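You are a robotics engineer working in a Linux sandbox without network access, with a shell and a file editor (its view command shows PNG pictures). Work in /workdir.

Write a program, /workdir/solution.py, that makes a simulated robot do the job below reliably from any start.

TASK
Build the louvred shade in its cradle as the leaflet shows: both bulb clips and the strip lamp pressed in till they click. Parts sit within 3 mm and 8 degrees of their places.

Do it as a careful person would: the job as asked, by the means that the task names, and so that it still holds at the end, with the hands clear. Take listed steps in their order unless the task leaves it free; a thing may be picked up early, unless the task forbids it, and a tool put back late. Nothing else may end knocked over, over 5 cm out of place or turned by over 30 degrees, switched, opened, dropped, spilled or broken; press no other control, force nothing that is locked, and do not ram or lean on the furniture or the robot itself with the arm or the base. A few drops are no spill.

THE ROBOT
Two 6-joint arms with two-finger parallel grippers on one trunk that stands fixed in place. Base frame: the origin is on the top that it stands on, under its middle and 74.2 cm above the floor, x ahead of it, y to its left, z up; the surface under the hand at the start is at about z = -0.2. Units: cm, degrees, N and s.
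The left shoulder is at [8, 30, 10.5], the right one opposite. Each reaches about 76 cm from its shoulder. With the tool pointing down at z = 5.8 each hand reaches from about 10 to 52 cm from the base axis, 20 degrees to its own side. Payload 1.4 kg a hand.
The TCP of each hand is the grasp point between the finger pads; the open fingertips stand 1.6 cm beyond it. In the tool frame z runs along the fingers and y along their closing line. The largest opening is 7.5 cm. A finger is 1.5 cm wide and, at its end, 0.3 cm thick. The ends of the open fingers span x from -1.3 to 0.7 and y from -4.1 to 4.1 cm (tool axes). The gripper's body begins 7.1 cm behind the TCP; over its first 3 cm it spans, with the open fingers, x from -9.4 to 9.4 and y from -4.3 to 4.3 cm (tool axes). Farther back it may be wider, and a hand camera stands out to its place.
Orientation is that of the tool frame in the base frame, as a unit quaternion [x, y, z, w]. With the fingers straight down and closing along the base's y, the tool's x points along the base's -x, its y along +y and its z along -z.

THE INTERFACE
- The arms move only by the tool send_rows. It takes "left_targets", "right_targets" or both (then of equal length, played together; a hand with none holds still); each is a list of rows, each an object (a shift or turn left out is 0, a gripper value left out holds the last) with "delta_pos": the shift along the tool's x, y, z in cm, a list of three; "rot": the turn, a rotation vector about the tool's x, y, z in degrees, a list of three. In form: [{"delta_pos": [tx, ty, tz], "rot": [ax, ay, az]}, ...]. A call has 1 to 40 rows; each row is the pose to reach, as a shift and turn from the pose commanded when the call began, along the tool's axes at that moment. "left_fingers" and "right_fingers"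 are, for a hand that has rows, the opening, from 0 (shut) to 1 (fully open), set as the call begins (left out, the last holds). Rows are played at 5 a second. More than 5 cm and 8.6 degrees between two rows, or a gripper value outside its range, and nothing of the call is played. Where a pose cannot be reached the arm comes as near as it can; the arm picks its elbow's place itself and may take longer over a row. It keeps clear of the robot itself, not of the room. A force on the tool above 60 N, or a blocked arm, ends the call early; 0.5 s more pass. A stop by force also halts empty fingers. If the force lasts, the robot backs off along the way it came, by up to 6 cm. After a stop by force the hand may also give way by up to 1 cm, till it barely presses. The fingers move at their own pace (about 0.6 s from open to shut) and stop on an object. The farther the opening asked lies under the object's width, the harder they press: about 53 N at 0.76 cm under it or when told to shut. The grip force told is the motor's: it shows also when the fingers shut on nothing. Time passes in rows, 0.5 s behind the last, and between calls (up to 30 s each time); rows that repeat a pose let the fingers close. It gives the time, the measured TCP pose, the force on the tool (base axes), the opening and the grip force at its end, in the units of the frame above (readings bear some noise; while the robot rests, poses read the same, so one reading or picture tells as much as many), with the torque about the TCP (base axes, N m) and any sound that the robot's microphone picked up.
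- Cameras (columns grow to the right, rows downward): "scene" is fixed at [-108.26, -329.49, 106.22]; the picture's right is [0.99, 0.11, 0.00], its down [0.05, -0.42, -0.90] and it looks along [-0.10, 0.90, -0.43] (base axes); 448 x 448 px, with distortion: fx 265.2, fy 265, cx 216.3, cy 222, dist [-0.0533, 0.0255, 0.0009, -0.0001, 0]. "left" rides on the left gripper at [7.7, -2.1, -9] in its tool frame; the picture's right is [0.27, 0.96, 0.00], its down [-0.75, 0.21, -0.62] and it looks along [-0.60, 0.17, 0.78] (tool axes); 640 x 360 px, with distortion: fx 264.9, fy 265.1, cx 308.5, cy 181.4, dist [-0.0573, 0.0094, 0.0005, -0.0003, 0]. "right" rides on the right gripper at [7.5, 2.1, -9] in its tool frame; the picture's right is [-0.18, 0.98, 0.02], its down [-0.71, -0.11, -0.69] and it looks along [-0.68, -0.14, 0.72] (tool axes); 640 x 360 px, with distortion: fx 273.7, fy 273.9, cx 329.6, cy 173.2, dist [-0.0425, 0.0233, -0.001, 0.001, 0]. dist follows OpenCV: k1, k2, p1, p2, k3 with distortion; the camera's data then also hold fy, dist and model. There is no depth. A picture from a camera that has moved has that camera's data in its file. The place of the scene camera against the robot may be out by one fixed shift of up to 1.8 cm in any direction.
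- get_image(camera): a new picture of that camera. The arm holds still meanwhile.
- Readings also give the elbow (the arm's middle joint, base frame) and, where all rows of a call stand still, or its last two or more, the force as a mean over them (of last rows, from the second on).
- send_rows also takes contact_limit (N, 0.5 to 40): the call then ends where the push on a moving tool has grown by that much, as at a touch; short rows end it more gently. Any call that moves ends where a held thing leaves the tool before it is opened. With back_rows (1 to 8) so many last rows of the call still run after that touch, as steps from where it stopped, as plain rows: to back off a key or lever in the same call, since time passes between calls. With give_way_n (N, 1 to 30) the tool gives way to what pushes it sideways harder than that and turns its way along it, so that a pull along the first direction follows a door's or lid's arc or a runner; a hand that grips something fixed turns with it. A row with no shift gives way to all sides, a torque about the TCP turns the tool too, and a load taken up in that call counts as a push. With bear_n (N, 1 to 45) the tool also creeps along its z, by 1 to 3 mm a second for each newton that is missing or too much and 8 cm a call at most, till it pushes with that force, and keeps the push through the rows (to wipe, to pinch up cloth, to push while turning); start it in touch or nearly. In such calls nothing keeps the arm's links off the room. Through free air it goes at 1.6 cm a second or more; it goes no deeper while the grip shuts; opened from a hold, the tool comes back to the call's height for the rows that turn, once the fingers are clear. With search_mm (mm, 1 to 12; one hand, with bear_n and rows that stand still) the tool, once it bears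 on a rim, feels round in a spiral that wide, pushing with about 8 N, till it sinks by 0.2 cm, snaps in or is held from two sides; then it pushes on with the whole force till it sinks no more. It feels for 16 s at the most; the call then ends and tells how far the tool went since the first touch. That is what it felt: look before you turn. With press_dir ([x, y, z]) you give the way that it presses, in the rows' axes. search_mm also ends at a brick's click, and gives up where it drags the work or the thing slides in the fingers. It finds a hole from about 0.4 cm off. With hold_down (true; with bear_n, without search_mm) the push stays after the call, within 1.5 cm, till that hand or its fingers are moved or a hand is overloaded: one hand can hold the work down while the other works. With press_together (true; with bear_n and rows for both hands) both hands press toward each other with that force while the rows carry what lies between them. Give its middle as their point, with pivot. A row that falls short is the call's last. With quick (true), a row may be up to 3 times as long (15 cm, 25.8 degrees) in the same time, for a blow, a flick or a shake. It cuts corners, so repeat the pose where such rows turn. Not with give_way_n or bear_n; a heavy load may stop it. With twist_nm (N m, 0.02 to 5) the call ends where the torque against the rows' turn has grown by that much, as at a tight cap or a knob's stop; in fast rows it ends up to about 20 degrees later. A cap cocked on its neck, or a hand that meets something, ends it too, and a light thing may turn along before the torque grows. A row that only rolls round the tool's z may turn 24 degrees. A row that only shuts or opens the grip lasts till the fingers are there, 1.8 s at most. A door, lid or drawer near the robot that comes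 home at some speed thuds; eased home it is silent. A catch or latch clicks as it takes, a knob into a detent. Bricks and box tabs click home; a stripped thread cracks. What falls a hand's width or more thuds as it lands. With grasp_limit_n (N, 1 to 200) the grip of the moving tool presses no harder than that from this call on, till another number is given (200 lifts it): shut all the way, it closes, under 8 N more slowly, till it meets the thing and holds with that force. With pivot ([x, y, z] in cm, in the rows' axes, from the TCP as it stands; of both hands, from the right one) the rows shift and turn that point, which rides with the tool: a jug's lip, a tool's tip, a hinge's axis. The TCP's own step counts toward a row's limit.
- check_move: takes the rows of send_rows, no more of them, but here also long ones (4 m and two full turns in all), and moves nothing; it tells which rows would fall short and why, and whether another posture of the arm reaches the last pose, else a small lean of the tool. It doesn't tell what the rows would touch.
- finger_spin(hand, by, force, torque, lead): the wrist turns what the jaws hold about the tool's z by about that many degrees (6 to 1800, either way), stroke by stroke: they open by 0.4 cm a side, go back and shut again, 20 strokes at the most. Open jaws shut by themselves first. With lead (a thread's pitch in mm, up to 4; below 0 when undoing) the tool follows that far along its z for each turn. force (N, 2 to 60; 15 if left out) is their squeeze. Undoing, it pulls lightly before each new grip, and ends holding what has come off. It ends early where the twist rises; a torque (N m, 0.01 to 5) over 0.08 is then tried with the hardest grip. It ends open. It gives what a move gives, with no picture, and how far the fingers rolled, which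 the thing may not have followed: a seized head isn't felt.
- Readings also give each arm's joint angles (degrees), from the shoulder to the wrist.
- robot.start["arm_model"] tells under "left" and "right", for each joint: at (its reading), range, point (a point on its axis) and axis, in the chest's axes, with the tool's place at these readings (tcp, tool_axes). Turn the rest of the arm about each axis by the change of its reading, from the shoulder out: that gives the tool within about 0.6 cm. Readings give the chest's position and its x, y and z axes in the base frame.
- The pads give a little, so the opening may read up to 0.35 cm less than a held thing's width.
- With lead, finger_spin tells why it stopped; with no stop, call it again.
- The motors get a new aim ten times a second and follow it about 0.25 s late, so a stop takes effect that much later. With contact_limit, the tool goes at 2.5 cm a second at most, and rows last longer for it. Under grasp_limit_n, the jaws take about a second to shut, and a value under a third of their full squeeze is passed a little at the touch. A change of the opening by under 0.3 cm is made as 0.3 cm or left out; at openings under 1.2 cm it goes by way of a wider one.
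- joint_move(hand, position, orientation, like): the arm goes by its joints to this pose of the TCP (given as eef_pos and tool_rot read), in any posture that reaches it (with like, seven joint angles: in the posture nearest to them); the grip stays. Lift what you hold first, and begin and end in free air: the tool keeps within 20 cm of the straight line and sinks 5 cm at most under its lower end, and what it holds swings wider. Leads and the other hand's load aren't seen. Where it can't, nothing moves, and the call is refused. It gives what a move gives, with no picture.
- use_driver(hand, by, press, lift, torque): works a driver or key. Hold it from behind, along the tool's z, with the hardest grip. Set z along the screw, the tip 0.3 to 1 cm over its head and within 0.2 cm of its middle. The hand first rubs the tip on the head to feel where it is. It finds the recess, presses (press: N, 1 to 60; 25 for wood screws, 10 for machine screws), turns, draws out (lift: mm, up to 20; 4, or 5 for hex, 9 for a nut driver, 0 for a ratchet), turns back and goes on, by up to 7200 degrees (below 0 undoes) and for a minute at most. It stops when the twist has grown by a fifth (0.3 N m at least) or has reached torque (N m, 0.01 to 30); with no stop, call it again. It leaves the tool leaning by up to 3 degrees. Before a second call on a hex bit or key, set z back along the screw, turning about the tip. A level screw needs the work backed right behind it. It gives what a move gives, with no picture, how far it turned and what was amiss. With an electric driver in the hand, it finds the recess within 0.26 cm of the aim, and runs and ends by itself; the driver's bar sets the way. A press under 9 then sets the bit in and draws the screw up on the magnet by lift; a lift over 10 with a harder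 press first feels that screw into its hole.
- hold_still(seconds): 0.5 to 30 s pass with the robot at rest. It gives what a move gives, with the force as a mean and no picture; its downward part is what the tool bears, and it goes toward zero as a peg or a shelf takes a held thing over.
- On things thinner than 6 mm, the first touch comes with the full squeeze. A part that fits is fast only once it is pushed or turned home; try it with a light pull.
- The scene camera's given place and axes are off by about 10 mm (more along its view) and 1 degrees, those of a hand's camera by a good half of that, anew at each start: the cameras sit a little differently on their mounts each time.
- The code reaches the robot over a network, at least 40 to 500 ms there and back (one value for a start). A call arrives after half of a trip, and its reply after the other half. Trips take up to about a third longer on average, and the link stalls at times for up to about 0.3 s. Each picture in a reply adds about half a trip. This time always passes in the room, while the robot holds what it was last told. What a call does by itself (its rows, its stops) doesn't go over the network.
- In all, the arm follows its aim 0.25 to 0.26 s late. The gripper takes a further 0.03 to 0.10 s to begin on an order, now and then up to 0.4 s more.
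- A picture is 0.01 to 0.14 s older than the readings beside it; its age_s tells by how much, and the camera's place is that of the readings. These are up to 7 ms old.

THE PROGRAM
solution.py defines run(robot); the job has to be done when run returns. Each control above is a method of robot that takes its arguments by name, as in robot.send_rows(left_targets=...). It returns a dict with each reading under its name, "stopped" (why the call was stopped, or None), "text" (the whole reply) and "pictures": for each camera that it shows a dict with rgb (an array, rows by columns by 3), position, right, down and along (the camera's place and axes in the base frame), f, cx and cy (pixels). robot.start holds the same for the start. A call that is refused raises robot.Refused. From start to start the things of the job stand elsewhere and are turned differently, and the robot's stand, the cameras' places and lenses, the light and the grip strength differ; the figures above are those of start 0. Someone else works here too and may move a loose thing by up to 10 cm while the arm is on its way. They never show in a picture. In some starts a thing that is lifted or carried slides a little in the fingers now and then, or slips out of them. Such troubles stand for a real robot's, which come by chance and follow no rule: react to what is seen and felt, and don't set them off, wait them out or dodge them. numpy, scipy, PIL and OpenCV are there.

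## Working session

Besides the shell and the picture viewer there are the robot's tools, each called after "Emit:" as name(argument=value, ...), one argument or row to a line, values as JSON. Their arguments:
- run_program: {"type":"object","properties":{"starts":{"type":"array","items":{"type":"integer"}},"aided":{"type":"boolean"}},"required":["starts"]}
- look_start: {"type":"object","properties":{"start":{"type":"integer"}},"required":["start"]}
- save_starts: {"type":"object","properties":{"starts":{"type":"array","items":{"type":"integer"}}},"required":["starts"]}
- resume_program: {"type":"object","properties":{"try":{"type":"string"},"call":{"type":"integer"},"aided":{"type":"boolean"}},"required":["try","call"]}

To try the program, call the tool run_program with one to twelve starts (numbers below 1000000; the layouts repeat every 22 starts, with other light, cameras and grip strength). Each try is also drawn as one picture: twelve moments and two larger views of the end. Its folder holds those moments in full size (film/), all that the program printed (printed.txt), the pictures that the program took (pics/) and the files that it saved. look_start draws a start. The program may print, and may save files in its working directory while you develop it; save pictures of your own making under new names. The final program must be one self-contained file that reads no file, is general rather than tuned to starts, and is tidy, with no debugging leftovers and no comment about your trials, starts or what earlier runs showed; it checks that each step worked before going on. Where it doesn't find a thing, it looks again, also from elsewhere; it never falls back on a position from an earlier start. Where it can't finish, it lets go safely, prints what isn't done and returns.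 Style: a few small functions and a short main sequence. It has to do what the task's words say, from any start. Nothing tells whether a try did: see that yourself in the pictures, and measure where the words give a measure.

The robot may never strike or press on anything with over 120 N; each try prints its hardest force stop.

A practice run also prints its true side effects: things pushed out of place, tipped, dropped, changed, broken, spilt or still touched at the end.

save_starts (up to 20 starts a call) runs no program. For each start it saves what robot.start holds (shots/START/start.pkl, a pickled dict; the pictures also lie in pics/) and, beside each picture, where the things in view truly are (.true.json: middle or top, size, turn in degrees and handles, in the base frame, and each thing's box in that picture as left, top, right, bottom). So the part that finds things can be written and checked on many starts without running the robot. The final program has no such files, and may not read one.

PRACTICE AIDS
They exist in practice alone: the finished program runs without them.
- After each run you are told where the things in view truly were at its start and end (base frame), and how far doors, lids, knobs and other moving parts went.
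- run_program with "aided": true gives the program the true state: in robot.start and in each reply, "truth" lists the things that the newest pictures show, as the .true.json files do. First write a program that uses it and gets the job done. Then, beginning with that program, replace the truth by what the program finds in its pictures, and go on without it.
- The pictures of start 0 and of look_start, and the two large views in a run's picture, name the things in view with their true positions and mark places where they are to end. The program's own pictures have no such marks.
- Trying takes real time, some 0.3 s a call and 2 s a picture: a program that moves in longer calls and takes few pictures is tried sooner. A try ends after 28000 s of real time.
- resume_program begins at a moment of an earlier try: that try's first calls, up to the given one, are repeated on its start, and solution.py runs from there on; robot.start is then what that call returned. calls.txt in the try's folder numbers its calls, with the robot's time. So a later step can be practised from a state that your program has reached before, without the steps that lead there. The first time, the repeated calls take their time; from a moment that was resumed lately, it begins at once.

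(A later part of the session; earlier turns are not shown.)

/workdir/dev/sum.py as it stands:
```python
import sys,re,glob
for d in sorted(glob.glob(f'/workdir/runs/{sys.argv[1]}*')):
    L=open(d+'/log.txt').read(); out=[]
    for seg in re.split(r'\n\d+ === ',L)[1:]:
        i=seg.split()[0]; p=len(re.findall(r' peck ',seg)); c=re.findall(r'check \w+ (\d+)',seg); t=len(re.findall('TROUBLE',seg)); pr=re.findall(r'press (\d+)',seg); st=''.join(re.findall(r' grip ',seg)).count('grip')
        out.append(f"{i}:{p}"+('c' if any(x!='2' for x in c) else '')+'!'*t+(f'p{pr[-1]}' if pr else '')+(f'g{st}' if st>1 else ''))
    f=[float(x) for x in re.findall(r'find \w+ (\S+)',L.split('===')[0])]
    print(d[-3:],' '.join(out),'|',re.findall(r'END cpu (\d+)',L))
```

Emit:
run_program(
  starts=[179,187,188,189,190,191,192,193,194,195,196,197],
  aided=true,
)

```text
start 179: the program ran to its end; ended at 1095 s after 581 calls; force stops 0; side effects: none; picture: runs/042_start179/film.png
truly, at the start (base frame, cm): slotted trough middle [25.4, 30.0, 2.7], turned 93.0 degrees; brass louvre middle [36.3, -29.7, 1.7], turned 2.0 degrees; brass louvre middle [39.1, -29.6, 1.7], turned 2.0 degrees; brass louvre middle [42.2, -29.5, 1.7], turned 2.0 degrees; brass louvre middle [45.0, -29.4, 1.7], turned 2.0 degrees; walnut end cheek middle [27.2, -30.1, 3.6], turned 2.0 degrees; walnut end cheek middle [48.1, -29.3, 3.6], turned 2.0 degrees; bulb clip middle [36.2, -39.5, 0.8], turned 60.0 degrees; strip lamp middle [44.6, -2.4, 2.1], turned -88.0 degrees; dimmer packet middle [23.6, -42.1, 1.3], turned -20.0 degrees; leaflet middle [59.1, -1.8, 13.1], turned -87.0 degrees; white spares box inner wall middle [36.5, -62.1, 0.0], turned to 0.0 degrees (shut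 90.0, open 0.0); white spares box wall top middle [36.2, -64.7, 0.0], turned to 0.0 degrees (shut 90.0, open 0.0); white spares box front wall middle [35.8, -67.4, 0.0], turned to -0.0 degrees (shut 90.0, open 0.0); white spares box left front ear middle [48.8, -68.8, 0.0], turned to -0.0 degrees (shut 90.0, open 0.0)
truly, at the end (base frame, cm): slotted trough middle [33.2, -5.9, 3.9], turned 92.0 degrees; reflector strip middle [33.2, -6.0, 2.0], turned -88.0 degrees; brass louvre middle [33.4, -10.7, 6.4], turned 92.0 degrees; brass louvre middle [33.3, -7.5, 6.4], turned 92.0 degrees; brass louvre middle [33.5, -13.9, 6.4], turned 92.0 degrees; brass louvre middle [33.0, -1.1, 6.4], turned 93.0 degrees; brass louvre middle [32.8, 2.0, 6.4], turned 93.0 degrees; brass louvre middle [33.2, -4.4, 6.4], turned 92.0 degrees; walnut end cheek middle [32.7, 7.1, 4.8], turned 92.0 degrees; walnut end cheek middle [33.8, -19.0, 4.8], turned 92.0 degrees; bulb clip middle [32.8, 5.0, 3.0], turned 92.0 degrees; strip lamp middle [33.2, -5.9, 3.5], turned -88.0 degrees; dimmer packet middle [23.6, -42.1, 1.3], turned -20.0 degrees; white spares box inner wall middle [36.5, -62.1, 0.0], turned to 0.0 degrees (shut 90.0, open 0.0); white spares box right front ear middle [23.0, -65.6, 0.0], turned to -0.0 degrees (shut 90.0, open 0.0); white spares box wall top middle [36.2, -64.7, 0.0], turned to 0.0 degrees (shut 90.0, open 0.0)
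truly, parts that move: white spares box inner wall turns from 90 (shut) to 0 (open) degrees: 0 at the start, 0 to 0 on the way, 0 at the end; white spares box wall top turns from 90 (shut) to 0 (open) degrees: 0 at the start, 0 to 0 on the way, 0 at the end; white spares box front wall turns from 90 (shut) to 0 (open) degrees: -0 at the start, -0 to -0 on the way, -0 at the end; white spares box left front ear turns from 90 (shut) to 0 (open) degrees: -0 at the start, -0 to -0 on the way, -0 at the end; white spares box right side turns from 90 (shut) to 0 (open) degrees: 0 at the start, 0 to 0 on the way, 0 at the end; white spares box right front ear turns from 90 (shut) to 0 (open) degrees: -0 at the start, -0 to -0 on the way, -0 at the end
The shade is built.

start 187: the program ran to its end; ended at 1129 s after 587 calls; force stops 0; side effects: none; picture: runs/042_start187/film.png
truly, at the start (base frame, cm): slotted trough middle [31.6, 22.9, 2.7], turned 28.0 degrees; reflector strip middle [25.1, -8.5, 0.6], turned -106.0 degrees; brass louvre middle [34.9, -32.7, 1.8], turned -6.0 degrees; brass louvre middle [37.9, -33.0, 1.8], turned -6.0 degrees; brass louvre middle [40.7, -33.2, 1.8], turned -6.0 degrees; brass louvre middle [43.8, -33.6, 1.8], turned -6.0 degrees; brass louvre middle [46.6, -33.8, 1.8], turned -6.0 degrees; walnut end cheek middle [28.9, -32.0, 3.6], turned -6.0 degrees; walnut end cheek middle [49.7, -34.1, 3.6], turned -6.0 degrees; bulb clip middle [26.8, -23.2, 0.8], turned 136.0 degrees; bulb clip middle [44.7, -23.0, 0.8], turned 98.0 degrees; strip lamp middle [49.3, 13.8, 1.2], turned 90.0 degrees; dimmer packet middle [31.8, -52.1, 1.3], turned -10.0 degrees; leaflet middle [64.5, -6.9, 13.2], turned -95.0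 degrees; white spares box inner wall middle [28.9, -61.2, 0.1], turned to 0.0 degrees (shut 90.0, open 0.0); white spares box wall top middle [28.4, -63.8, 0.1], turned to 0.0 degrees (shut 90.0, open 0.0)
truly, at the end (base frame, cm): slotted trough middle [38.2, -8.8, 3.9], turned -96.0 degrees; reflector strip middle [38.2, -8.8, 2.1], turned -96.0 degrees; brass louvre middle [37.6, -13.6, 6.5], turned 85.0 degrees; brass louvre middle [37.9, -10.4, 6.5], turned 84.0 degrees; brass louvre middle [37.3, -16.7, 6.5], turned 84.0 degrees; brass louvre middle [38.3, -7.2, 6.5], turned 84.0 degrees; brass louvre middle [38.6, -4.1, 6.5], turned 84.0 degrees; brass louvre middle [38.9, -0.9, 6.5], turned 84.0 degrees; walnut end cheek middle [39.5, 4.2, 4.8], turned 84.0 degrees; walnut end cheek middle [36.8, -21.8, 4.8], turned 84.0 degrees; bulb clip middle [37.1, -19.7, 3.0], turned -96.0 degrees; bulb clip middle [39.3, 2.1, 3.0], turned 84.0 degrees; strip lamp middle [38.2, -8.8, 3.6], turned 84.0 degrees; dimmer packet middle [31.8, -52.1, 1.3], turned -10.0 degrees; white spares box inner wall middle [28.9, -61.2, 0.1], turned to 0.0 degrees (shut 90.0, open 0.0); white spares box wall top middle [28.4, -63.8, 0.1], turned to 0.0 degrees (shut 90.0, open 0.0)
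truly, parts that move: white spares box inner wall turns from 90 (shut) to 0 (open) degrees: 0 at the start, 0 to 0 on the way, 0 at the end; white spares box wall top turns from 90 (shut) to 0 (open) degrees: 0 at the start, 0 to 0 on the way, 0 at the end; white spares box right front ear turns from 90 (shut) to 0 (open) degrees: -0 at the start, -0 to -0 on the way, -0 at the end; white spares box front wall turns from 90 (shut) to 0 (open) degrees: -0 at the start, -0 to -0 on the way, -0 at the end; white spares box left front ear turns from 90 (shut) to 0 (open) degrees: -0 at the start, -0 to -0 on the way, -0 at the end
clip: the fingers missed it
The shade is built.

start 188: the program ran to its end; ended at 1006 s after 527 calls; force stops 0; side effects: none; picture: runs/042_start188/film.png
truly, at the start (base frame, cm): 
truly, at the end (base frame, cm): 
The shade is built.

start 189: the program ran to its end; ended at 1019 s after 511 calls; force stops 0; side effects: none; picture: runs/042_start189/film.png
truly, at the start (base frame, cm): slotted trough middle [26.5, 30.2, 2.3], turned 94.0 degrees; reflector strip middle [15.8, 2.8, 0.2], turned 106.0 degrees; brass louvre middle [35.2, -26.2, 1.3], turned 5.0 degrees; brass louvre middle [38.2, -25.9, 1.3], turned 5.0 degrees; brass louvre middle [41.0, -25.6, 1.3], turned 5.0 degrees; brass louvre middle [43.7, -25.4, 1.3], turned 5.0 degrees; brass louvre middle [46.7, -25.1, 1.3], turned 5.0 degrees; brass louvre middle [49.4, -24.8, 1.3], turned 5.0 degrees; walnut end cheek middle [32.4, -26.4, 3.1], turned 5.0 degrees; walnut end cheek middle [52.4, -24.5, 3.1], turned 5.0 degrees; bulb clip middle [46.4, -13.0, 0.4], turned 122.0 degrees; strip lamp middle [47.9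, 2.2, 1.7], turned -85.0 degrees; dimmer packet middle [27.6, -43.2, 5.0], turned -54.0 degrees; white spares box inner wall middle [40.4, -48.1, -0.3], turned to 0.0 degrees (shut 90.0, open 0.0); white spares box wall top middle [40.2, -50.7, -0.3], turned to 0.0 degrees (shut 90.0, open 0.0); white spares box front wall middle [40.0, -53.4, -0.3], turned to -0.0 degrees (shut 90.0, open 0.0)
truly, at the end (base frame, cm): slotted trough middle [36.6, -2.0, 3.4], turned 95.0 degrees; reflector strip middle [36.6, -2.1, 1.7], turned 95.0 degrees; brass louvre middle [36.6, -0.5, 5.8], turned -85.0 degrees; brass louvre middle [37.0, -6.6, 5.8], turned 95.0 degrees; brass louvre middle [37.3, -9.6, 5.8], turned 95.0 degrees; brass louvre middle [36.7, -3.6, 5.8], turned 95.0 degrees; brass louvre middle [36.2, 2.6, 5.8], turned 95.0 degrees; brass louvre middle [35.9, 5.6, 5.8], turned 95.0 degrees; walnut end cheek middle [35.5, 10.4, 4.3], turned 95.0 degrees; walnut end cheek middle [37.8, -14.5, 4.3], turned 95.0 degrees; bulb clip middle [37.6, -12.5, 2.6], turned -85.0 degrees; bulb clip middle [35.7, 8.4, 2.6], turned -85.0 degrees; strip lamp middle [36.6, -2.0, 3.1], turned -85.0 degrees; dimmer packet middle [27.6, -43.2, 5.0], turned -54.0 degrees; white spares box right front ear middle [27.1, -52.3, -0.3], turned to -0.0 degrees (shut 90.0, open 0.0); white spares box inner wall middle [40.4, -48.1, -0.3], turned to 0.0 degrees (shut 90.0, open 0.0)
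truly, parts that move: white spares box inner wall turns from 90 (shut) to 0 (open) degrees: 0 at the start, 0 to 0 on the way, 0 at the end; white spares box wall top turns from 90 (shut) to 0 (open) degrees: 0 at the start, 0 to 0 on the way, 0 at the end; white spares box front wall turns from 90 (shut) to 0 (open) degrees: -0 at the start, -0 to -0 on the way, -0 at the end; white spares box right front ear turns from 90 (shut) to 0 (open) degrees: -0 at the start, -0 to -0 on the way, -0 at the end; white spares box right side turns from 90 (shut) to 0 (open) degrees: 0 at the start, 0 to 0 on the way, 0 at the end; white spares box back wall turns from 90 (shut) to 0 (open) degrees: -0 at the start, -0 to -0 on the way, -0 at the end; white spares box left side turns from 90 (shut) to 0 (open) degrees: 0 at the start, 0 to 0 on the way, 0 at the end; white spares box left front ear turns from 90 (shut) to 0 (open) degrees: -0 at the start, -0 to -0 on the way, -0 at the end
The shade is built.

start 190: the program ran to its end; ended at 1244 s after 643 calls; force stops 0; side effects: none; picture: runs/042_start190/film.png
truly, at the start (base frame, cm): slotted trough middle [32.6, 66.0, 2.0], turned 174.0 degrees; reflector strip middle [31.7, 44.4, -0.3], turned 89.0 degrees; brass louvre middle [34.5, 9.7, 1.0], turned -5.0 degrees; brass louvre middle [37.8, 9.4, 1.0], turned -5.0 degrees; brass louvre middle [40.9, 9.2, 1.0], turned -5.0 degrees; brass louvre middle [43.9, 8.9, 1.0], turned -5.0 degrees; brass louvre middle [47.0, 8.7, 1.0], turned -5.0 degrees; brass louvre middle [50.2, 8.4, 1.0], turned -5.0 degrees; walnut end cheek middle [31.4, 10.0, 2.9], turned -5.0 degrees; walnut end cheek middle [53.4, 8.1, 2.9], turned -5.0 degrees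; strip lamp middle [52.8, 35.3, 1.4], turned -95.0 degrees; white spares box left side middle [39.1, -32.4, -0.8], turned to 0.0 degrees (shut 90.0, open 0.0); white spares box left front ear middle [38.1, -23.2, -0.8], turned to -0.0 degrees (shut 90.0, open 0.0); white spares box left back ear middle [40.0, -41.3, -0.8], turned to 0.0 degrees (shut 90.0, open 0.0); white spares box middle [26.1, -33.7, -0.8], turned -174.0 degrees; white spares box front wall middle [25.2, -24.7, -0.8], turned to -0.0 degrees (shut 90.0, open 0.0)
truly, at the end (base frame, cm): slotted trough middle [40.9, 33.2, 3.2], turned 85.0 degrees; reflector strip middle [40.9, 33.2, 1.3], turned 85.0 degrees; brass louvre middle [40.2, 24.8, 5.9], turned 85.0 degrees; brass louvre middle [40.5, 28.2, 5.9], turned 86.0 degrees; brass louvre middle [40.8, 31.5, 5.9], turned 85.0 degrees; brass louvre middle [41.0, 34.8, 5.9], turned 85.0 degrees; brass louvre middle [41.3, 38.2, 5.9], turned 85.0 degrees; brass louvre middle [41.6, 41.5, 5.9], turned 85.0 degrees; walnut end cheek middle [39.7, 19.5, 4.2], turned 85.0 degrees; walnut end cheek middle [42.2, 46.9, 4.2], turned 85.0 degrees; bulb clip middle [39.9, 21.7, 2.3], turned -95.0 degrees; bulb clip middle [41.9, 44.7, 2.3], turned -96.0 degrees; strip lamp middle [40.9, 33.2, 2.9], turned -95.0 degrees; white spares box middle [26.1, -33.7, -0.8], turned -174.0 degrees; white spares box back wall middle [27.1, -42.7, -0.8], turned to -0.0 degrees (shut 90.0, open 0.0); white spares box right side middle [13.2, -35.0, -0.8], turned to 0.0 degrees (shut 90.0, open 0.0)
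truly, parts that move: white spares box left side turns from 90 (shut) to 0 (open) degrees: 0 at the start, 0 to 0 on the way, 0 at the end; white spares box left front ear turns from 90 (shut) to 0 (open) degrees: -0 at the start, -0 to -0 on the way, -0 at the end; white spares box left back ear turns from 90 (shut) to 0 (open) degrees: 0 at the start, 0 to 0 on the way, 0 at the end; white spares box front wall turns from 90 (shut) to 0 (open) degrees: -0 at the start, -0 to -0 on the way, -0 at the end; white spares box right side turns from 90 (shut) to 0 (open) degrees: 0 at the start, 0 to 0 on the way, 0 at the end; white spares box wall top turns from 90 (shut) to 0 (open) degrees: 0 at the start, 0 to 0 on the way, 0 at the end; white spares box back wall turns from 90 (shut) to 0 (open) degrees: -0 at the start, -0 to -0 on the way, -0 at the end; white spares box inner wall turns from 90 (shut) to 0 (open) degrees: 0 at the start, 0 to 0 on the way, 0 at the end
The shade is built.

start 191: the program ran to its end; ended at 963 s after 478 calls; force stops 0; side effects: none; picture: runs/042_start191/film.png
truly, at the start (base frame, cm): slotted trough middle [34.5, 24.4, 2.5], turned 97.0 degrees; brass louvre middle [32.3, -32.3, 1.5], turned -3.0 degrees; brass louvre middle [35.3, -32.4, 1.5], turned -3.0 degrees; brass louvre middle [38.4, -32.6, 1.5], turned -3.0 degrees; brass louvre middle [41.5, -32.7, 1.5], turned -3.0 degrees; walnut end cheek middle [22.8, -31.8, 3.4], turned -3.0 degrees; walnut end cheek middle [44.8, -32.9, 3.4], turned -3.0 degrees; strip lamp middle [42.9, -5.7, 1.9], turned -93.0 degrees; dimmer packet middle [27.0, -45.3, 1.0], turned 21.0 degrees; leaflet middle [56.9, -5.2, 12.8], turned -92.0 degrees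; white spares box inner wall middle [26.2, -54.4, -0.3], turned to 0.0 degrees (shut 90.0, open 0.0); white spares box left front ear middle [37.4, -62.8, -0.3], turned to -0.0 degrees (shut 90.0, open 0.0); white spares box front wall middle [24.8, -59.6, -0.3], turned to -0.0 degrees (shut 90.0, open 0.0); white spares box left side middle [34.9, -71.7, -0.3], turned to 0.0 degrees (shut 90.0, open 0.0); white spares box middle [22.4, -68.3, -0.3], turned 164.0 degrees
truly, at the end (base frame, cm): slotted trough middle [31.3, -8.3, 3.8], turned 87.0 degrees; reflector strip middle [31.4, -8.4, 1.9], turned -93.0 degrees; brass louvre middle [30.9, -16.7, 6.4], turned 87.0 degrees; brass louvre middle [31.0, -13.3, 6.4], turned 87.0 degrees; brass louvre middle [31.3, -10.0, 6.4], turned 88.0 degrees; brass louvre middle [31.7, 0.0, 6.4], turned 87.0 degrees; brass louvre middle [31.5, -3.3, 6.4], turned 87.0 degrees; brass louvre middle [31.3, -6.7, 6.4], turned 87.0 degrees; walnut end cheek middle [30.7, -22.0, 4.7], turned 87.0 degrees; walnut end cheek middle [32.0, 5.4, 4.7], turned 87.0 degrees; bulb clip middle [31.9, 3.2, 2.8], turned 88.0 degrees; strip lamp middle [31.3, -8.3, 3.4], turned -93.0 degrees; dimmer packet middle [27.0, -45.3, 1.0], turned 21.0 degrees; white spares box inner wall middle [26.2, -54.4, -0.3], turned to 0.0 degrees (shut 90.0, open 0.0); white spares box front wall middle [24.8, -59.6, -0.3], turned to -0.0 degrees (shut 90.0, open 0.0); white spares box left front ear middle [37.4, -62.8, -0.3], turned to -0.0 degrees (shut 90.0, open 0.0)
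truly, parts that move: white spares box inner wall turns from 90 (shut) to 0 (open) degrees: 0 at the start, 0 to 0 on the way, 0 at the end; white spares box left front ear turns from 90 (shut) to 0 (open) degrees: -0 at the start, -0 to -0 on the way, -0 at the end; white spares box front wall turns from 90 (shut) to 0 (open) degrees: -0 at the start, -0 to -0 on the way, -0 at the end; white spares box left side turns from 90 (shut) to 0 (open) degrees: 0 at the start, 0 to 0 on the way, 0 at the end; white spares box right side turns from 90 (shut) to 0 (open) degrees: 0 at the start, 0 to 0 on the way, 0 at the end; white spares box right front ear turns from 90 (shut) to 0 (open) degrees: -0 at the start, -0 to -0 on the way, -0 at the end; white spares box wall top turns from 90 (shut) to 0 (open) degrees: 0 at the start, 0 to 0 on the way, 0 at the end; white spares box back wall turns from 90 (shut) to 0 (open) degrees: -0 at the start, -0 to -0 on the way, -0 at the end
The shade is built.

start 192: the program ran to its end; ended at 1207 s after 587 calls; force stops 0; side effects: none; picture: runs/042_start192/film.png
truly, at the start (base frame, cm): slotted trough middle [30.2, 26.2, 2.1], turned 71.0 degrees; brass louvre middle [34.4, -29.2, 1.2], turned 2.0 degrees; brass louvre middle [37.4, -29.1, 1.2], turned 2.0 degrees; brass louvre middle [40.4, -29.0, 1.2], turned 2.0 degrees; brass louvre middle [43.2, -28.8, 1.2], turned 2.0 degrees; brass louvre middle [46.3, -28.7, 1.2], turned 2.0 degrees; brass louvre middle [49.1, -28.6, 1.2], turned 2.0 degrees; walnut end cheek middle [31.3, -27.8, 3.0], turned 3.0 degrees; walnut end cheek middle [52.1, -28.5, 3.0], turned 2.0 degrees; strip lamp middle [48.7, -1.6, 1.5], turned -88.0 degrees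; dimmer packet middle [36.1, -43.8, 0.7], turned -42.0 degrees; white spares box inner wall middle [32.9, -53.9, -0.5], turned to 0.0 degrees (shut 90.0, open 0.0); white spares box wall top middle [33.0, -56.5, -0.5], turned to 0.0 degrees (shut 90.0, open 0.0); white spares box left front ear middle [46.1, -58.6, -0.5], turned to -0.0 degrees (shut 90.0, open 0.0); white spares box front wall middle [33.1, -59.2, -0.5], turned to -0.0 degrees (shut 90.0, open 0.0); leaflet middle [62.4, 0.3, 12.6], turned -87.0 degrees
truly, at the end (base frame, cm): slotted trough middle [37.2, -5.0, 3.3], turned -88.0 degrees; reflector strip middle [37.2, -5.0, 1.5], turned -88.0 degrees; brass louvre middle [37.2, -6.5, 5.8], turned 92.0 degrees; brass louvre middle [37.3, -9.7, 5.8], turned 92.0 degrees; brass louvre middle [37.5, -12.9, 5.8], turned 92.0 degrees; brass louvre middle [37.1, -3.4, 5.8], turned -88.0 degrees; brass louvre middle [36.8, 2.9, 5.8], turned 92.0 degrees; brass louvre middle [37.0, -0.2, 5.8], turned 92.0 degrees; walnut end cheek middle [36.7, 7.9, 4.2], turned -88.0 degrees; walnut end cheek middle [37.7, -18.0, 4.2], turned -88.0 degrees; bulb clip middle [36.8, 5.9, 2.4], turned -88.0 degrees; strip lamp middle [37.2, -5.0, 3.0], turned -88.0 degrees; dimmer packet middle [36.1, -43.8, 0.7], turned -42.0 degrees; white spares box inner wall middle [32.9, -53.9, -0.5], turned to 0.0 degrees (shut 90.0, open 0.0); white spares box wall top middle [33.0, -56.5, -0.5], turned to 0.0 degrees (shut 90.0, open 0.0); white spares box front wall middle [33.1, -59.2, -0.5], turned to -0.0 degrees (shut 90.0, open 0.0)
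truly, parts that move: white spares box inner wall turns from 90 (shut) to 0 (open) degrees: 0 at the start, 0 to 0 on the way, 0 at the end; white spares box wall top turns from 90 (shut) to 0 (open) degrees: 0 at the start, 0 to 0 on the way, 0 at the end; white spares box left front ear turns from 90 (shut) to 0 (open) degrees: -0 at the start, -0 to -0 on the way, -0 at the end; white spares box front wall turns from 90 (shut) to 0 (open) degrees: -0 at the start, -0 to -0 on the way, -0 at the end; white spares box right side turns from 90 (shut) to 0 (open) degrees: 0 at the start, 0 to 0 on the way, 0 at the end; white spares box right front ear turns from 90 (shut) to 0 (open) degrees: -0 at the start, -0 to -0 on the way, -0 at the end; white spares box left side turns from 90 (shut) to 0 (open) degrees: 0 at the start, 0 to 0 on the way, 0 at the end; white spares box back wall turns from 90 (shut) to 0 (open) degrees: -0 at the start, -0 to -0 on the way, -0 at the end
The shade is built.

start 193: the program ran to its end; ended at 1172 s after 589 calls; force stops 0; side effects: none; picture: runs/042_start193/film.png
truly, at the start (base frame, cm): slotted trough middle [40.1, 29.0, 2.3], turned 68.0 degrees; reflector strip middle [15.3, -7.1, 0.0], turned 84.0 degrees; brass louvre middle [36.4, -30.1, 1.3], turned 0.0 degrees; brass louvre middle [39.5, -30.1, 1.3], turned 0.0 degrees; brass louvre middle [42.5, -30.1, 1.3], turned 0.0 degrees; brass louvre middle [45.8, -30.1, 1.3], turned 0.0 degrees; brass louvre middle [48.8, -30.1, 1.3], turned 0.0 degrees; walnut end cheek middle [30.0, -30.0, 3.2], turned 0.0 degrees; walnut end cheek middle [52.0, -30.1, 3.2], turned 0.0 degrees; bulb clip middle [46.6, -20.0, 0.3], turned 123.0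 degrees; strip lamp middle [49.2, -3.1, 1.7], turned -90.0 degrees; dimmer packet middle [33.8, -43.9, 0.7], turned -136.0 degrees; white spares box left front ear middle [42.6, -56.5, -0.5], turned to -0.0 degrees (shut 90.0, open 0.0); white spares box inner wall middle [28.6, -55.6, -0.5], turned to 0.0 degrees (shut 90.0, open 0.0); white spares box wall top middle [29.5, -58.1, -0.5], turned to 0.0 degrees (shut 90.0, open 0.0); leaflet middle [63.0, -3.1, 12.6], turned -90.0 degrees
truly, at the end (base frame, cm): slotted trough middle [37.6, -6.1, 3.5], turned -91.0 degrees; reflector strip middle [37.6, -6.1, 1.6], turned 89.0 degrees; brass louvre middle [37.4, -11.2, 6.2], turned 89.0 degrees; brass louvre middle [37.6, -7.8, 6.2], turned 89.0 degrees; brass louvre middle [37.4, -14.5, 6.2], turned 90.0 degrees; brass louvre middle [37.5, -4.5, 6.2], turned 89.0 degrees; brass louvre middle [37.6, -1.1, 6.2], turned 89.0 degrees; brass louvre middle [37.6, 2.3, 6.2], turned 90.0 degrees; walnut end cheek middle [37.7, 7.6, 4.5], turned 89.0 degrees; walnut end cheek middle [37.4, -19.9, 4.5], turned 89.0 degrees; bulb clip middle [37.7, 5.4, 2.6], turned 89.0 degrees; strip lamp middle [37.6, -6.1, 3.2], turned -90.0 degrees; dimmer packet middle [33.8, -43.9, 0.7], turned -136.0 degrees; white spares box inner wall middle [28.6, -55.6, -0.5], turned to 0.0 degrees (shut 90.0, open 0.0); white spares box wall top middle [29.5, -58.1, -0.5], turned to 0.0 degrees (shut 90.0, open 0.0); white spares box front wall middle [30.3, -60.7, -0.5], turned to -0.0 degrees (shut 90.0, open 0.0)
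truly, parts that move: white spares box left front ear turns from 90 (shut) to 0 (open) degrees: -0 at the start, -0 to -0 on the way, -0 at the end; white spares box inner wall turns from 90 (shut) to 0 (open) degrees: 0 at the start, 0 to 0 on the way, 0 at the end; white spares box wall top turns from 90 (shut) to 0 (open) degrees: 0 at the start, 0 to 0 on the way, 0 at the end; white spares box front wall turns from 90 (shut) to 0 (open) degrees: -0 at the start, -0 to -0 on the way, -0 at the end; white spares box right side turns from 90 (shut) to 0 (open) degrees: 0 at the start, 0 to 0 on the way, 0 at the end; white spares box left side turns from 90 (shut) to 0 (open) degrees: 0 at the start, 0 to 0 on the way, 0 at the end; white spares box right front ear turns from 90 (shut) to 0 (open) degrees: -0 at the start, -0 to -0 on the way, -0 at the end
trough: it is not where it was
clip: the arm fell short
clip: the arm fell short
The shade is built.

start 194: the program ran to its end; ended at 1145 s after 570 calls; force stops 0; side effects: none; picture: runs/042_start194/film.png
truly, at the start (base frame, cm): slotted trough middle [33.0, 18.6, 2.3], turned -5.0 degrees; reflector strip middle [18.5, -6.7, 0.2], turned 68.0 degrees; brass louvre middle [32.5, -31.6, 1.3], turned -3.0 degrees; brass louvre middle [35.7, -31.8, 1.3], turned -3.0 degrees; brass louvre middle [38.7, -31.9, 1.3], turned -3.0 degrees; brass louvre middle [41.6, -32.1, 1.3], turned -3.0 degrees; brass louvre middle [44.8, -32.3, 1.3], turned -3.0 degrees; brass louvre middle [47.6, -32.5, 1.3], turned -3.0 degrees; walnut end cheek middle [29.5, -31.4, 3.2], turned -3.0 degrees; walnut end cheek middle [50.7, -32.7, 3.2], turned -3.0 degrees; bulb clip middle [40.2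, -42.1, 0.4], turned 43.0 degrees; strip lamp middle [49.6, -5.6, 1.7], turned -93.0 degrees; dimmer packet middle [31.3, -47.2, 0.9], turned -52.0 degrees; leaflet middle [62.5, -5.7, 12.7], turned -93.0 degrees; white spares box inner wall middle [39.8, -62.9, -0.4], turned to 0.0 degrees (shut 90.0, open 0.0); white spares box wall top middle [38.1, -64.9, -0.4], turned to 0.0 degrees (shut 90.0, open 0.0)
truly, at the end (base frame, cm): slotted trough middle [38.0, -8.0, 3.5], turned -94.0 degrees; reflector strip middle [38.0, -8.0, 1.7], turned 86.0 degrees; brass louvre middle [38.0, -9.6, 6.1], turned 86.0 degrees; brass louvre middle [37.5, -16.1, 6.1], turned 86.0 degrees; brass louvre middle [37.6, -12.8, 6.1], turned 87.0 degrees; brass louvre middle [38.1, -6.4, 6.1], turned 86.0 degrees; brass louvre middle [38.3, -3.1, 6.1], turned 86.0 degrees; brass louvre middle [38.5, 0.1, 6.1], turned 86.0 degrees; walnut end cheek middle [38.8, 5.2, 4.4], turned -94.0 degrees; walnut end cheek middle [37.2, -21.2, 4.4], turned 86.0 degrees; bulb clip middle [38.7, 3.2, 2.6], turned 87.0 degrees; strip lamp middle [38.0, -8.0, 3.2], turned -94.0 degrees; dimmer packet middle [31.3, -47.2, 0.9], turned -52.0 degrees; white spares box right front ear middle [26.5, -58.5, -0.4], turned to -0.0 degrees (shut 90.0, open 0.0); white spares box right side middle [20.6, -65.7, -0.4], turned to 0.0 degrees (shut 90.0, open 0.0); white spares box inner wall middle [39.8, -62.9, -0.4], turned to 0.0 degrees (shut 90.0, open 0.0)
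truly, parts that move: white spares box inner wall turns from 90 (shut) to 0 (open) degrees: 0 at the start, 0 to 0 on the way, 0 at the end; white spares box wall top turns from 90 (shut) to 0 (open) degrees: 0 at the start, 0 to 0 on the way, 0 at the end; white spares box right side turns from 90 (shut) to 0 (open) degrees: 0 at the start, 0 to 0 on the way, 0 at the end; white spares box right front ear turns from 90 (shut) to 0 (open) degrees: -0 at the start, -0 to -0 on the way, -0 at the end; white spares box front wall turns from 90 (shut) to 0 (open) degrees: -0 at the start, -0 to -0 on the way, -0 at the end; white spares box right back ear turns from 90 (shut) to 0 (open) degrees: 0 at the start, 0 to 0 on the way, 0 at the end; white spares box left side turns from 90 (shut) to 0 (open) degrees: 0 at the start, 0 to 0 on the way, 0 at the end
trough: stopped in row 7 (left hand): the held thing left the tool; the commanded pose is now the measured one
clip: it is not where it was
The shade is built.

start 195: the program ran to its end; ended at 1245 s after 559 calls; force stops 0; side effects: none; picture: runs/042_start195/film.png
truly, at the start (base frame, cm): slotted trough middle [29.9, 22.5, 2.0], turned 2.0 degrees; brass louvre middle [35.8, -28.4, 1.1], turned 3.0 degrees; brass louvre middle [38.9, -28.2, 1.1], turned 3.0 degrees; brass louvre middle [42.0, -28.1, 1.1], turned 3.0 degrees; brass louvre middle [44.8, -28.0, 1.1], turned 3.0 degrees; brass louvre middle [48.0, -27.8, 1.1], turned 3.0 degrees; brass louvre middle [50.9, -27.7, 1.1], turned 3.0 degrees; walnut end cheek middle [32.8, -28.5, 2.9], turned 3.0 degrees; walnut end cheek middle [54.0, -27.6, 2.9], turned 3.0 degrees; bulb clip middle [49.5, -17.8, 0.1], turned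 158.0 degrees; strip lamp middle [50.3, -0.7, 1.5], turned -87.0 degrees; dimmer packet middle [34.8, -42.6, 0.6], turned 25.0 degrees; white spares box inner wall middle [34.5, -55.4, -0.6], turned to 0.0 degrees (shut 90.0, open 0.0); white spares box wall top middle [34.4, -58.0, -0.6], turned to 0.0 degrees (shut 90.0, open 0.0); white spares box front wall middle [34.3, -60.7, -0.6], turned to -0.0 degrees (shut 90.0, open 0.0); white spares box left front ear middle [47.3, -60.9, -0.6], turned to -0.0 degrees (shut 90.0, open 0.0)
truly, at the end (base frame, cm): slotted trough middle [38.9, -4.2, 3.2], turned -88.0 degrees; reflector strip middle [39.0, -4.2, 1.4], turned 92.0 degrees; brass louvre middle [39.0, -9.1, 5.8], turned 92.0 degrees; brass louvre middle [38.8, -2.6, 5.8], turned -88.0 degrees; brass louvre middle [38.9, -5.9, 5.8], turned 93.0 degrees; brass louvre middle [39.2, -12.3, 5.8], turned 92.0 degrees; brass louvre middle [38.7, 0.7, 5.8], turned 92.0 degrees; brass louvre middle [38.5, 3.8, 5.8], turned 92.0 degrees; walnut end cheek middle [38.4, 9.0, 4.2], turned 93.0 degrees; walnut end cheek middle [39.4, -17.4, 4.2], turned 92.0 degrees; bulb clip middle [38.4, 6.9, 2.4], turned 92.0 degrees; strip lamp middle [38.9, -4.2, 2.9], turned -88.0 degrees; dimmer packet middle [34.8, -42.6, 0.6], turned 25.0 degrees; white spares box inner wall middle [34.5, -55.4, -0.6], turned to 0.0 degrees (shut 90.0, open 0.0); white spares box wall top middle [34.4, -58.0, -0.6], turned to 0.0 degrees (shut 90.0, open 0.0); white spares box front wall middle [34.3, -60.7, -0.6], turned to -0.0 degrees (shut 90.0, open 0.0)
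truly, parts that move: white spares box inner wall turns from 90 (shut) to 0 (open) degrees: 0 at the start, 0 to 0 on the way, 0 at the end; white spares box wall top turns from 90 (shut) to 0 (open) degrees: 0 at the start, 0 to 0 on the way, 0 at the end; white spares box front wall turns from 90 (shut) to 0 (open) degrees: -0 at the start, -0 to -0 on the way, -0 at the end; white spares box left front ear turns from 90 (shut) to 0 (open) degrees: -0 at the start, -0 to -0 on the way, -0 at the end; white spares box right front ear turns from 90 (shut) to 0 (open) degrees: -0 at the start, -0 to -0 on the way, -0 at the end; white spares box right side turns from 90 (shut) to 0 (open) degrees: 0 at the start, 0 to 0 on the way, 0 at the end
The shade is built.

start 196: the program ran to its end; ended at 1103 s after 578 calls; force stops 0; side effects: none; picture: runs/042_start196/film.png
truly, at the start (base frame, cm): slotted trough middle [26.7, 56.7, 2.0], turned 20.0 degrees; brass louvre middle [36.4, 10.9, 1.1], turned 7.0 degrees; brass louvre middle [39.1, 11.2, 1.1], turned 7.0 degrees; brass louvre middle [42.0, 11.5, 1.1], turned 7.0 degrees; brass louvre middle [44.8, 11.9, 1.1], turned 7.0 degrees; walnut end cheek middle [27.5, 11.0, 2.9], turned 3.0 degrees; walnut end cheek middle [47.8, 12.2, 2.9], turned 7.0 degrees; strip lamp middle [42.7, 38.8, 1.5], turned -83.0 degrees; white spares box front wall middle [34.0, -24.8, -0.5], turned to -0.0 degrees (shut 90.0, open 0.0); white spares box middle [33.8, -33.8, -0.5], turned 178.0 degrees; white spares box left front ear middle [47.0, -24.9, -0.5], turned to -0.0 degrees (shut 90.0, open 0.0); white spares box left side middle [46.8, -34.2, -0.5], turned to 0.0 degrees (shut 90.0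, open 0.0); white spares box wall top middle [34.1, -22.1, -0.5], turned to 0.0 degrees (shut 90.0, open 0.0); white spares box inner wall middle [34.2, -19.4, -0.5], turned to 0.0 degrees (shut 90.0, open 0.0); white spares box back wall middle [33.5, -42.8, -0.5], turned to -0.0 degrees (shut 90.0, open 0.0); leaflet middle [55.7, 41.4, 12.6], turned -82.0 degrees
truly, at the end (base frame, cm): slotted trough middle [31.4, 34.5, 3.2], turned -83.0 degrees; reflector strip middle [31.4, 34.5, 1.4], turned -83.0 degrees; brass louvre middle [32.3, 26.8, 5.6], turned 97.0 degrees; brass louvre middle [31.9, 29.9, 5.6], turned 97.0 degrees; brass louvre middle [31.5, 33.0, 5.6], turned 96.0 degrees; brass louvre middle [30.5, 42.2, 5.6], turned 97.0 degrees; brass louvre middle [31.2, 36.1, 5.6], turned 96.0 degrees; brass louvre middle [30.9, 39.2, 5.6], turned 97.0 degrees; walnut end cheek middle [32.9, 22.0, 4.0], turned 97.0 degrees; walnut end cheek middle [30.0, 47.1, 4.0], turned 97.0 degrees; bulb clip middle [32.7, 24.0, 2.3], turned -84.0 degrees; bulb clip middle [30.2, 45.1, 2.3], turned -84.0 degrees; strip lamp middle [31.4, 34.5, 2.8], turned -83.0 degrees; white spares box right side middle [20.7, -33.4, -0.5], turned to 0.0 degrees (shut 90.0, open 0.0); white spares box middle [33.8, -33.8, -0.5], turned 178.0 degrees; white spares box back wall middle [33.5, -42.8, -0.5], turned to -0.0 degrees (shut 90.0, open 0.0)
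truly, parts that move: white spares box front wall turns from 90 (shut) to 0 (open) degrees: -0 at the start, -0 to -0 on the way, -0 at the end; white spares box left front ear turns from 90 (shut) to 0 (open) degrees: -0 at the start, -0 to -0 on the way, -0 at the end; white spares box left side turns from 90 (shut) to 0 (open) degrees: 0 at the start, 0 to 0 on the way, 0 at the end; white spares box wall top turns from 90 (shut) to 0 (open) degrees: 0 at the start, 0 to 0 on the way, 0 at the end; white spares box inner wall turns from 90 (shut) to 0 (open) degrees: 0 at the start, 0 to 0 on the way, 0 at the end; white spares box back wall turns from 90 (shut) to 0 (open) degrees: -0 at the start, -0 to -0 on the way, -0 at the end; white spares box left back ear turns from 90 (shut) to 0 (open) degrees: 0 at the start, 0 to 0 on the way, 0 at the end; white spares box right side turns from 90 (shut) to 0 (open) degrees: 0 at the start, 0 to 0 on the way, 0 at the end
The shade is built.

start 197: the program ran to its end; ended at 1216 s after 609 calls; force stops 0; side effects: none; picture: runs/042_start197/film.png
truly, at the start (base frame, cm): slotted trough middle [47.9, 34.5, 2.1], turned 152.0 degrees; reflector strip middle [25.6, 13.9, -0.2], turned -137.0 degrees; brass louvre middle [24.2, -11.5, 1.1], turned -46.0 degrees; brass louvre middle [26.4, -13.8, 1.1], turned -46.0 degrees; brass louvre middle [28.6, -16.1, 1.1], turned -46.0 degrees; walnut end cheek middle [30.9, -18.5, 3.1], turned -46.0 degrees; strip lamp middle [48.1, 2.6, 1.5], turned -136.0 degrees; dimmer packet middle [6.1, -11.3, 0.6], turned -68.0 degrees; leaflet middle [57.7, -7.6, 12.4], turned -136.0 degrees; leaflet middle [4.9, -57.9, 12.4], turned -136.0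 degrees
truly, at the end (base frame, cm): slotted trough middle [37.9, 8.7, 3.4], turned 44.0 degrees; reflector strip middle [37.9, 8.7, 1.5], turned -136.0 degrees; brass louvre middle [39.1, 9.9, 6.1], turned 44.0 degrees; brass louvre middle [41.7, 12.3, 6.1], turned 44.0 degrees; brass louvre middle [34.2, 5.2, 6.1], turned 44.0 degrees; brass louvre middle [36.7, 7.6, 6.1], turned 44.0 degrees; brass louvre middle [31.7, 2.8, 6.1], turned 44.0 degrees; brass louvre middle [44.1, 14.7, 6.1], turned 44.0 degrees; walnut end cheek middle [48.1, 18.5, 4.4], turned 44.0 degrees; walnut end cheek middle [27.7, -1.0, 4.4], turned 44.0 degrees; bulb clip middle [46.5, 16.9, 2.5], turned -136.0 degrees; strip lamp middle [37.9, 8.7, 3.1], turned -137.0 degrees; leaflet middle [4.9, -57.9, 12.4], turned -136.0 degrees; dimmer packet middle [6.1, -11.3, 0.6], turned -68.0 degrees; white spares box middle [-16.7, -31.7, -0.7], turned 170.0 degrees; white spares box front wall middle [-15.1, -22.8, -0.7], turned to -0.0 degrees (shut 90.0, open 0.0)
truly, parts that move: white spares box front wall turns from 90 (shut) to 0 (open) degrees: -0 at the start, -0 to -0 on the way, -0 at the end; white spares box inner wall turns from 90 (shut) to 0 (open) degrees: 0 at the start, 0 to 0 on the way, 0 at the end; white spares box back wall turns from 90 (shut) to 0 (open) degrees: -0 at the start, -0 to -0 on the way, -0 at the end; white spares box left front ear turns from 90 (shut) to 0 (open) degrees: -0 at the start, -0 to -0 on the way, -0 at the end; white spares box left side turns from 90 (shut) to 0 (open) degrees: 0 at the start, 0 to 0 on the way, 0 at the end; white spares box left back ear turns from 90 (shut) to 0 (open) degrees: 0 at the start, 0 to 0 on the way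, 0 at the end; white spares box wall top turns from 90 (shut) to 0 (open) degrees: 0 at the start, 0 to 0 on the way, 0 at the end; white spares box left lid wing turns from 90 (shut) to 0 (open) degrees: 0 at the start, 0 to 0 on the way, 0 at the end
clip: the fingers missed it
clip: the arm fell short
The shade is built.
```

```bash
cd /workdir; python dev/sum.py 042; for r in 187 197; do dev/l 042_start$r 0 3000 'zzz' 3000 | grep -B6 -A5 "missed it" | cut -c1-160; done;  dev/l 042_start193 0 3000 'zzz' 3000 | grep -B3 -A1 "fell short" | cut -c1-170; dev/l 042_start197 0 3000 'zzz' 3000 | grep -B3 -A1 "fell short" | cut -c1-170; dev/l 042_start188 0 3000 'zzz' 3000 | tail -15 | cut -c1-120
```

```text
179 0:1 1:1 2:1p40g3 3:1p40g3 4:1p24 5:1 6:1 7:1c 8:1 9:1 10:1 11:1c 12:2c | ['142']
187 0:1 1:1 2:1p32g2 3:1p40g2 4:1p16 5:2 6:1 7:1c 8:1 9:1 10:1c 11:2c 12:1c | ['123']
188 0:1 1:1 2:1p40g2 3:1p24g2 4:1p16 5:1c 6:1 7:2 8:1 9:1c 10:1c 11:1 12:1c | ['124']
189 0:1 1:1 2:1p16g2 3:1p16g3 4:1p24 5:1 6:1c 7:1c 8:1 9:1 10:1 11:1 12:1c | ['138']
190 0:1 1:1 2:1p24g2 3:1p24g2 4:1p16 5:3c 6:1 7:1c 8:5c 9:1c 10:3c 11:1c 12:2c | ['137']
191 0:1 1:1 2:1p32g3 3:1p40 4:1p24 5:1 6:1 7:1 8:1 9:1 10:1 11:1c 12:1c | ['136']
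192 0:1 1:1 2:3p24g2 3:1p24g3 4:1p24 5:1 6:1 7:1c 8:1 9:1 10:1c 11:1 12:1c 7:2c | ['149']
193 0:1! 1:1 2:1p16g2 3:1!!p24g3 4:1p16 5:1 6:1 7:1 8:1 9:1c 10:2c 11:1c 12:1c | ['148']
194 0:1!g2 1:1 2:1p48g3 3:1!p40g3 4:1p24 5:1 6:1 7:1 8:1 9:1 10:1 11:1 12:1c | ['151']
195 0:1 1:1 2:1p24g2 3:1p40g3 4:1p40 5:2 6:1 7:1c 8:1 9:1 10:1c 11:3c 12:1c | ['129']
196 0:1 1:1 2:1p40g2 3:1p40g2 4:1p40 5:1c 6:2c 7:1c 8:2c 9:1c 10:1c 11:1c 12:1c | ['138']
197 0:1 1:1 2:1!!p24g3 3:1p16g2 4:2p40 5:3 6:1 7:1 8:2 9:2 10:1c 11:1c 12:1c | ['135']
88 hemmed clip 127.15 36.52
88 plan 2 right 36.52 36.52 3.94 [16.99 1.19 .87 -46.7 80.9 46.7] cpu 71
90   view clip [.08 .06 -.03]
90 seen =
92   view clip [.01 -.03 -.05]
94 grip [-.01 -.11 -.07 .2 0 .2] 0 2.74
94 TROUBLE the fingers missed it
97 scan 7 [2.81 3.00 4.14]
112 find clip .42 .38 [49.04 -26.89 .76]
112 find clip .31 .42 [49.00 -26.92 .82]
112 plan 2 right 65.92 65.92 4.05 [19.22 4.70 .87 -110.4 29.6 110.4] cpu 75
114   view clip [.35 .31 .25]
139 plan 0 left 26.99 26.99 4.95 [28.78 .76 1.66 -.2 .2 -135.0] cpu 91
139 route 13 0
142   view clip [.10 .08 .06]
142 seen =
144   view clip [.12 .07 .02]
146 grip [.15 -.12 .04 .4 .3 -.1] 0 2.95
146 TROUBLE the fingers missed it
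149 scan 7 [2.33 2.93 3.71]
165 find clip .47 .38 [5.52 14.63 1.45]
165 find clip .42 .47 [5.49 14.62 1.36]
165 plan 0 left 46.34 46.34 4.95 [28.77 .79 1.67 .2 .2 45.0] cpu 95
168   view clip [.44 .42 .37]
207 === 3 clip cpu 110
207 plan 1 right 61.46 71.72 4.90 [21.54 -15.12 .32 10.5 18.1 -59.4] cpu 111
210   TEXT right hand out of reach, approached as far as the arm can: row 7 (row 7: the arm would meet the robot's body; short by 1.6 cm and 2.0 degrees)
212 TROUBLE the arm fell short
212 plan 1 right 84.64 94.89 4.90 [21.67 -15.34 .16 5.2 9.1 -59.8] cpu 111
212 route 7 0
213   TEXT right hand out of reach, approached as far as the arm can: row 4 (row 4: the arm would meet the robot's body; short by 1.3 cm and 1.0 degrees)
214 TROUBLE the arm fell short
214 plan 2 right 17.98 83.51 4.90 [22.62 -11.27 .92 90.7 52.4 -90.7] cpu 113
168   view clip [.44 .42 .37]
168 seen [-.09 .02 -.02 0 0 .1]
169   TEXT left hand out of reach, approached as far as the arm can: row 3 (row 3: the arm would meet the robot's body; short by .6 cm and 0 degrees)
170 TROUBLE the arm fell short
170 plan 0 left 50 50 4.95 [28.79 .78 1.67 .1 .2 45.0] cpu 95
514 scan 4 [1.68 2.80 3.37]
526 check louvre 4 [.51 .35] [.01 -.08 .08] T(-6.56 -.14 -.02 y0 t0)
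526 check louvre 4 [.55 .39] [-.02 .03 .07] T(-3.25 -.15 -.02 y0 t0)
526 check louvre 4 [.54 .37] [-.03 -.06 .08] T(.05 -.15 -.02 y0 t0)
526 check louvre 4 [.55 .39] [.01 -.05 .08] T(.05 -.09 -.03 y0 t0)
526 check louvre 4 [.54 .38] [-.01 -.05 .09] T(-.05 -.15 -.03 y1 t3)
526 check louvre 4 [.50 .35] [-.07 .01 .08] T(-.05 -.09 -.04 y0 t0)
526 check cheek 4 [.62 .43] [-.03 .07 .07] T(-.02 -.01 .01 y1 t0)
526 check cheek 4 [.63 .44] [-.02 0 .06] T(-.08 -.10 -.04 y1 t0)
526 check lamp 4 [.21 .17] [.02 0 -.04] T(0 0 .05 y1 t1)
526 check clip 4 [.42 .30] [0 .02 .05] T(.06 0 .11 y1 t0)
526 check clip 4 [.40 .26] [-.03 .01 .07] T(-.05 .01 .06 y0 t0)
526 check reflector 4 [.45 .32] [.05 .01 .07] T(.10 .02 -.01 y1 t0)
526 check trough 4 [.55 .39] [.03 .04 .01] T[38.0, -8.1, 4.1] -93.0 0
527 END cpu 124
```

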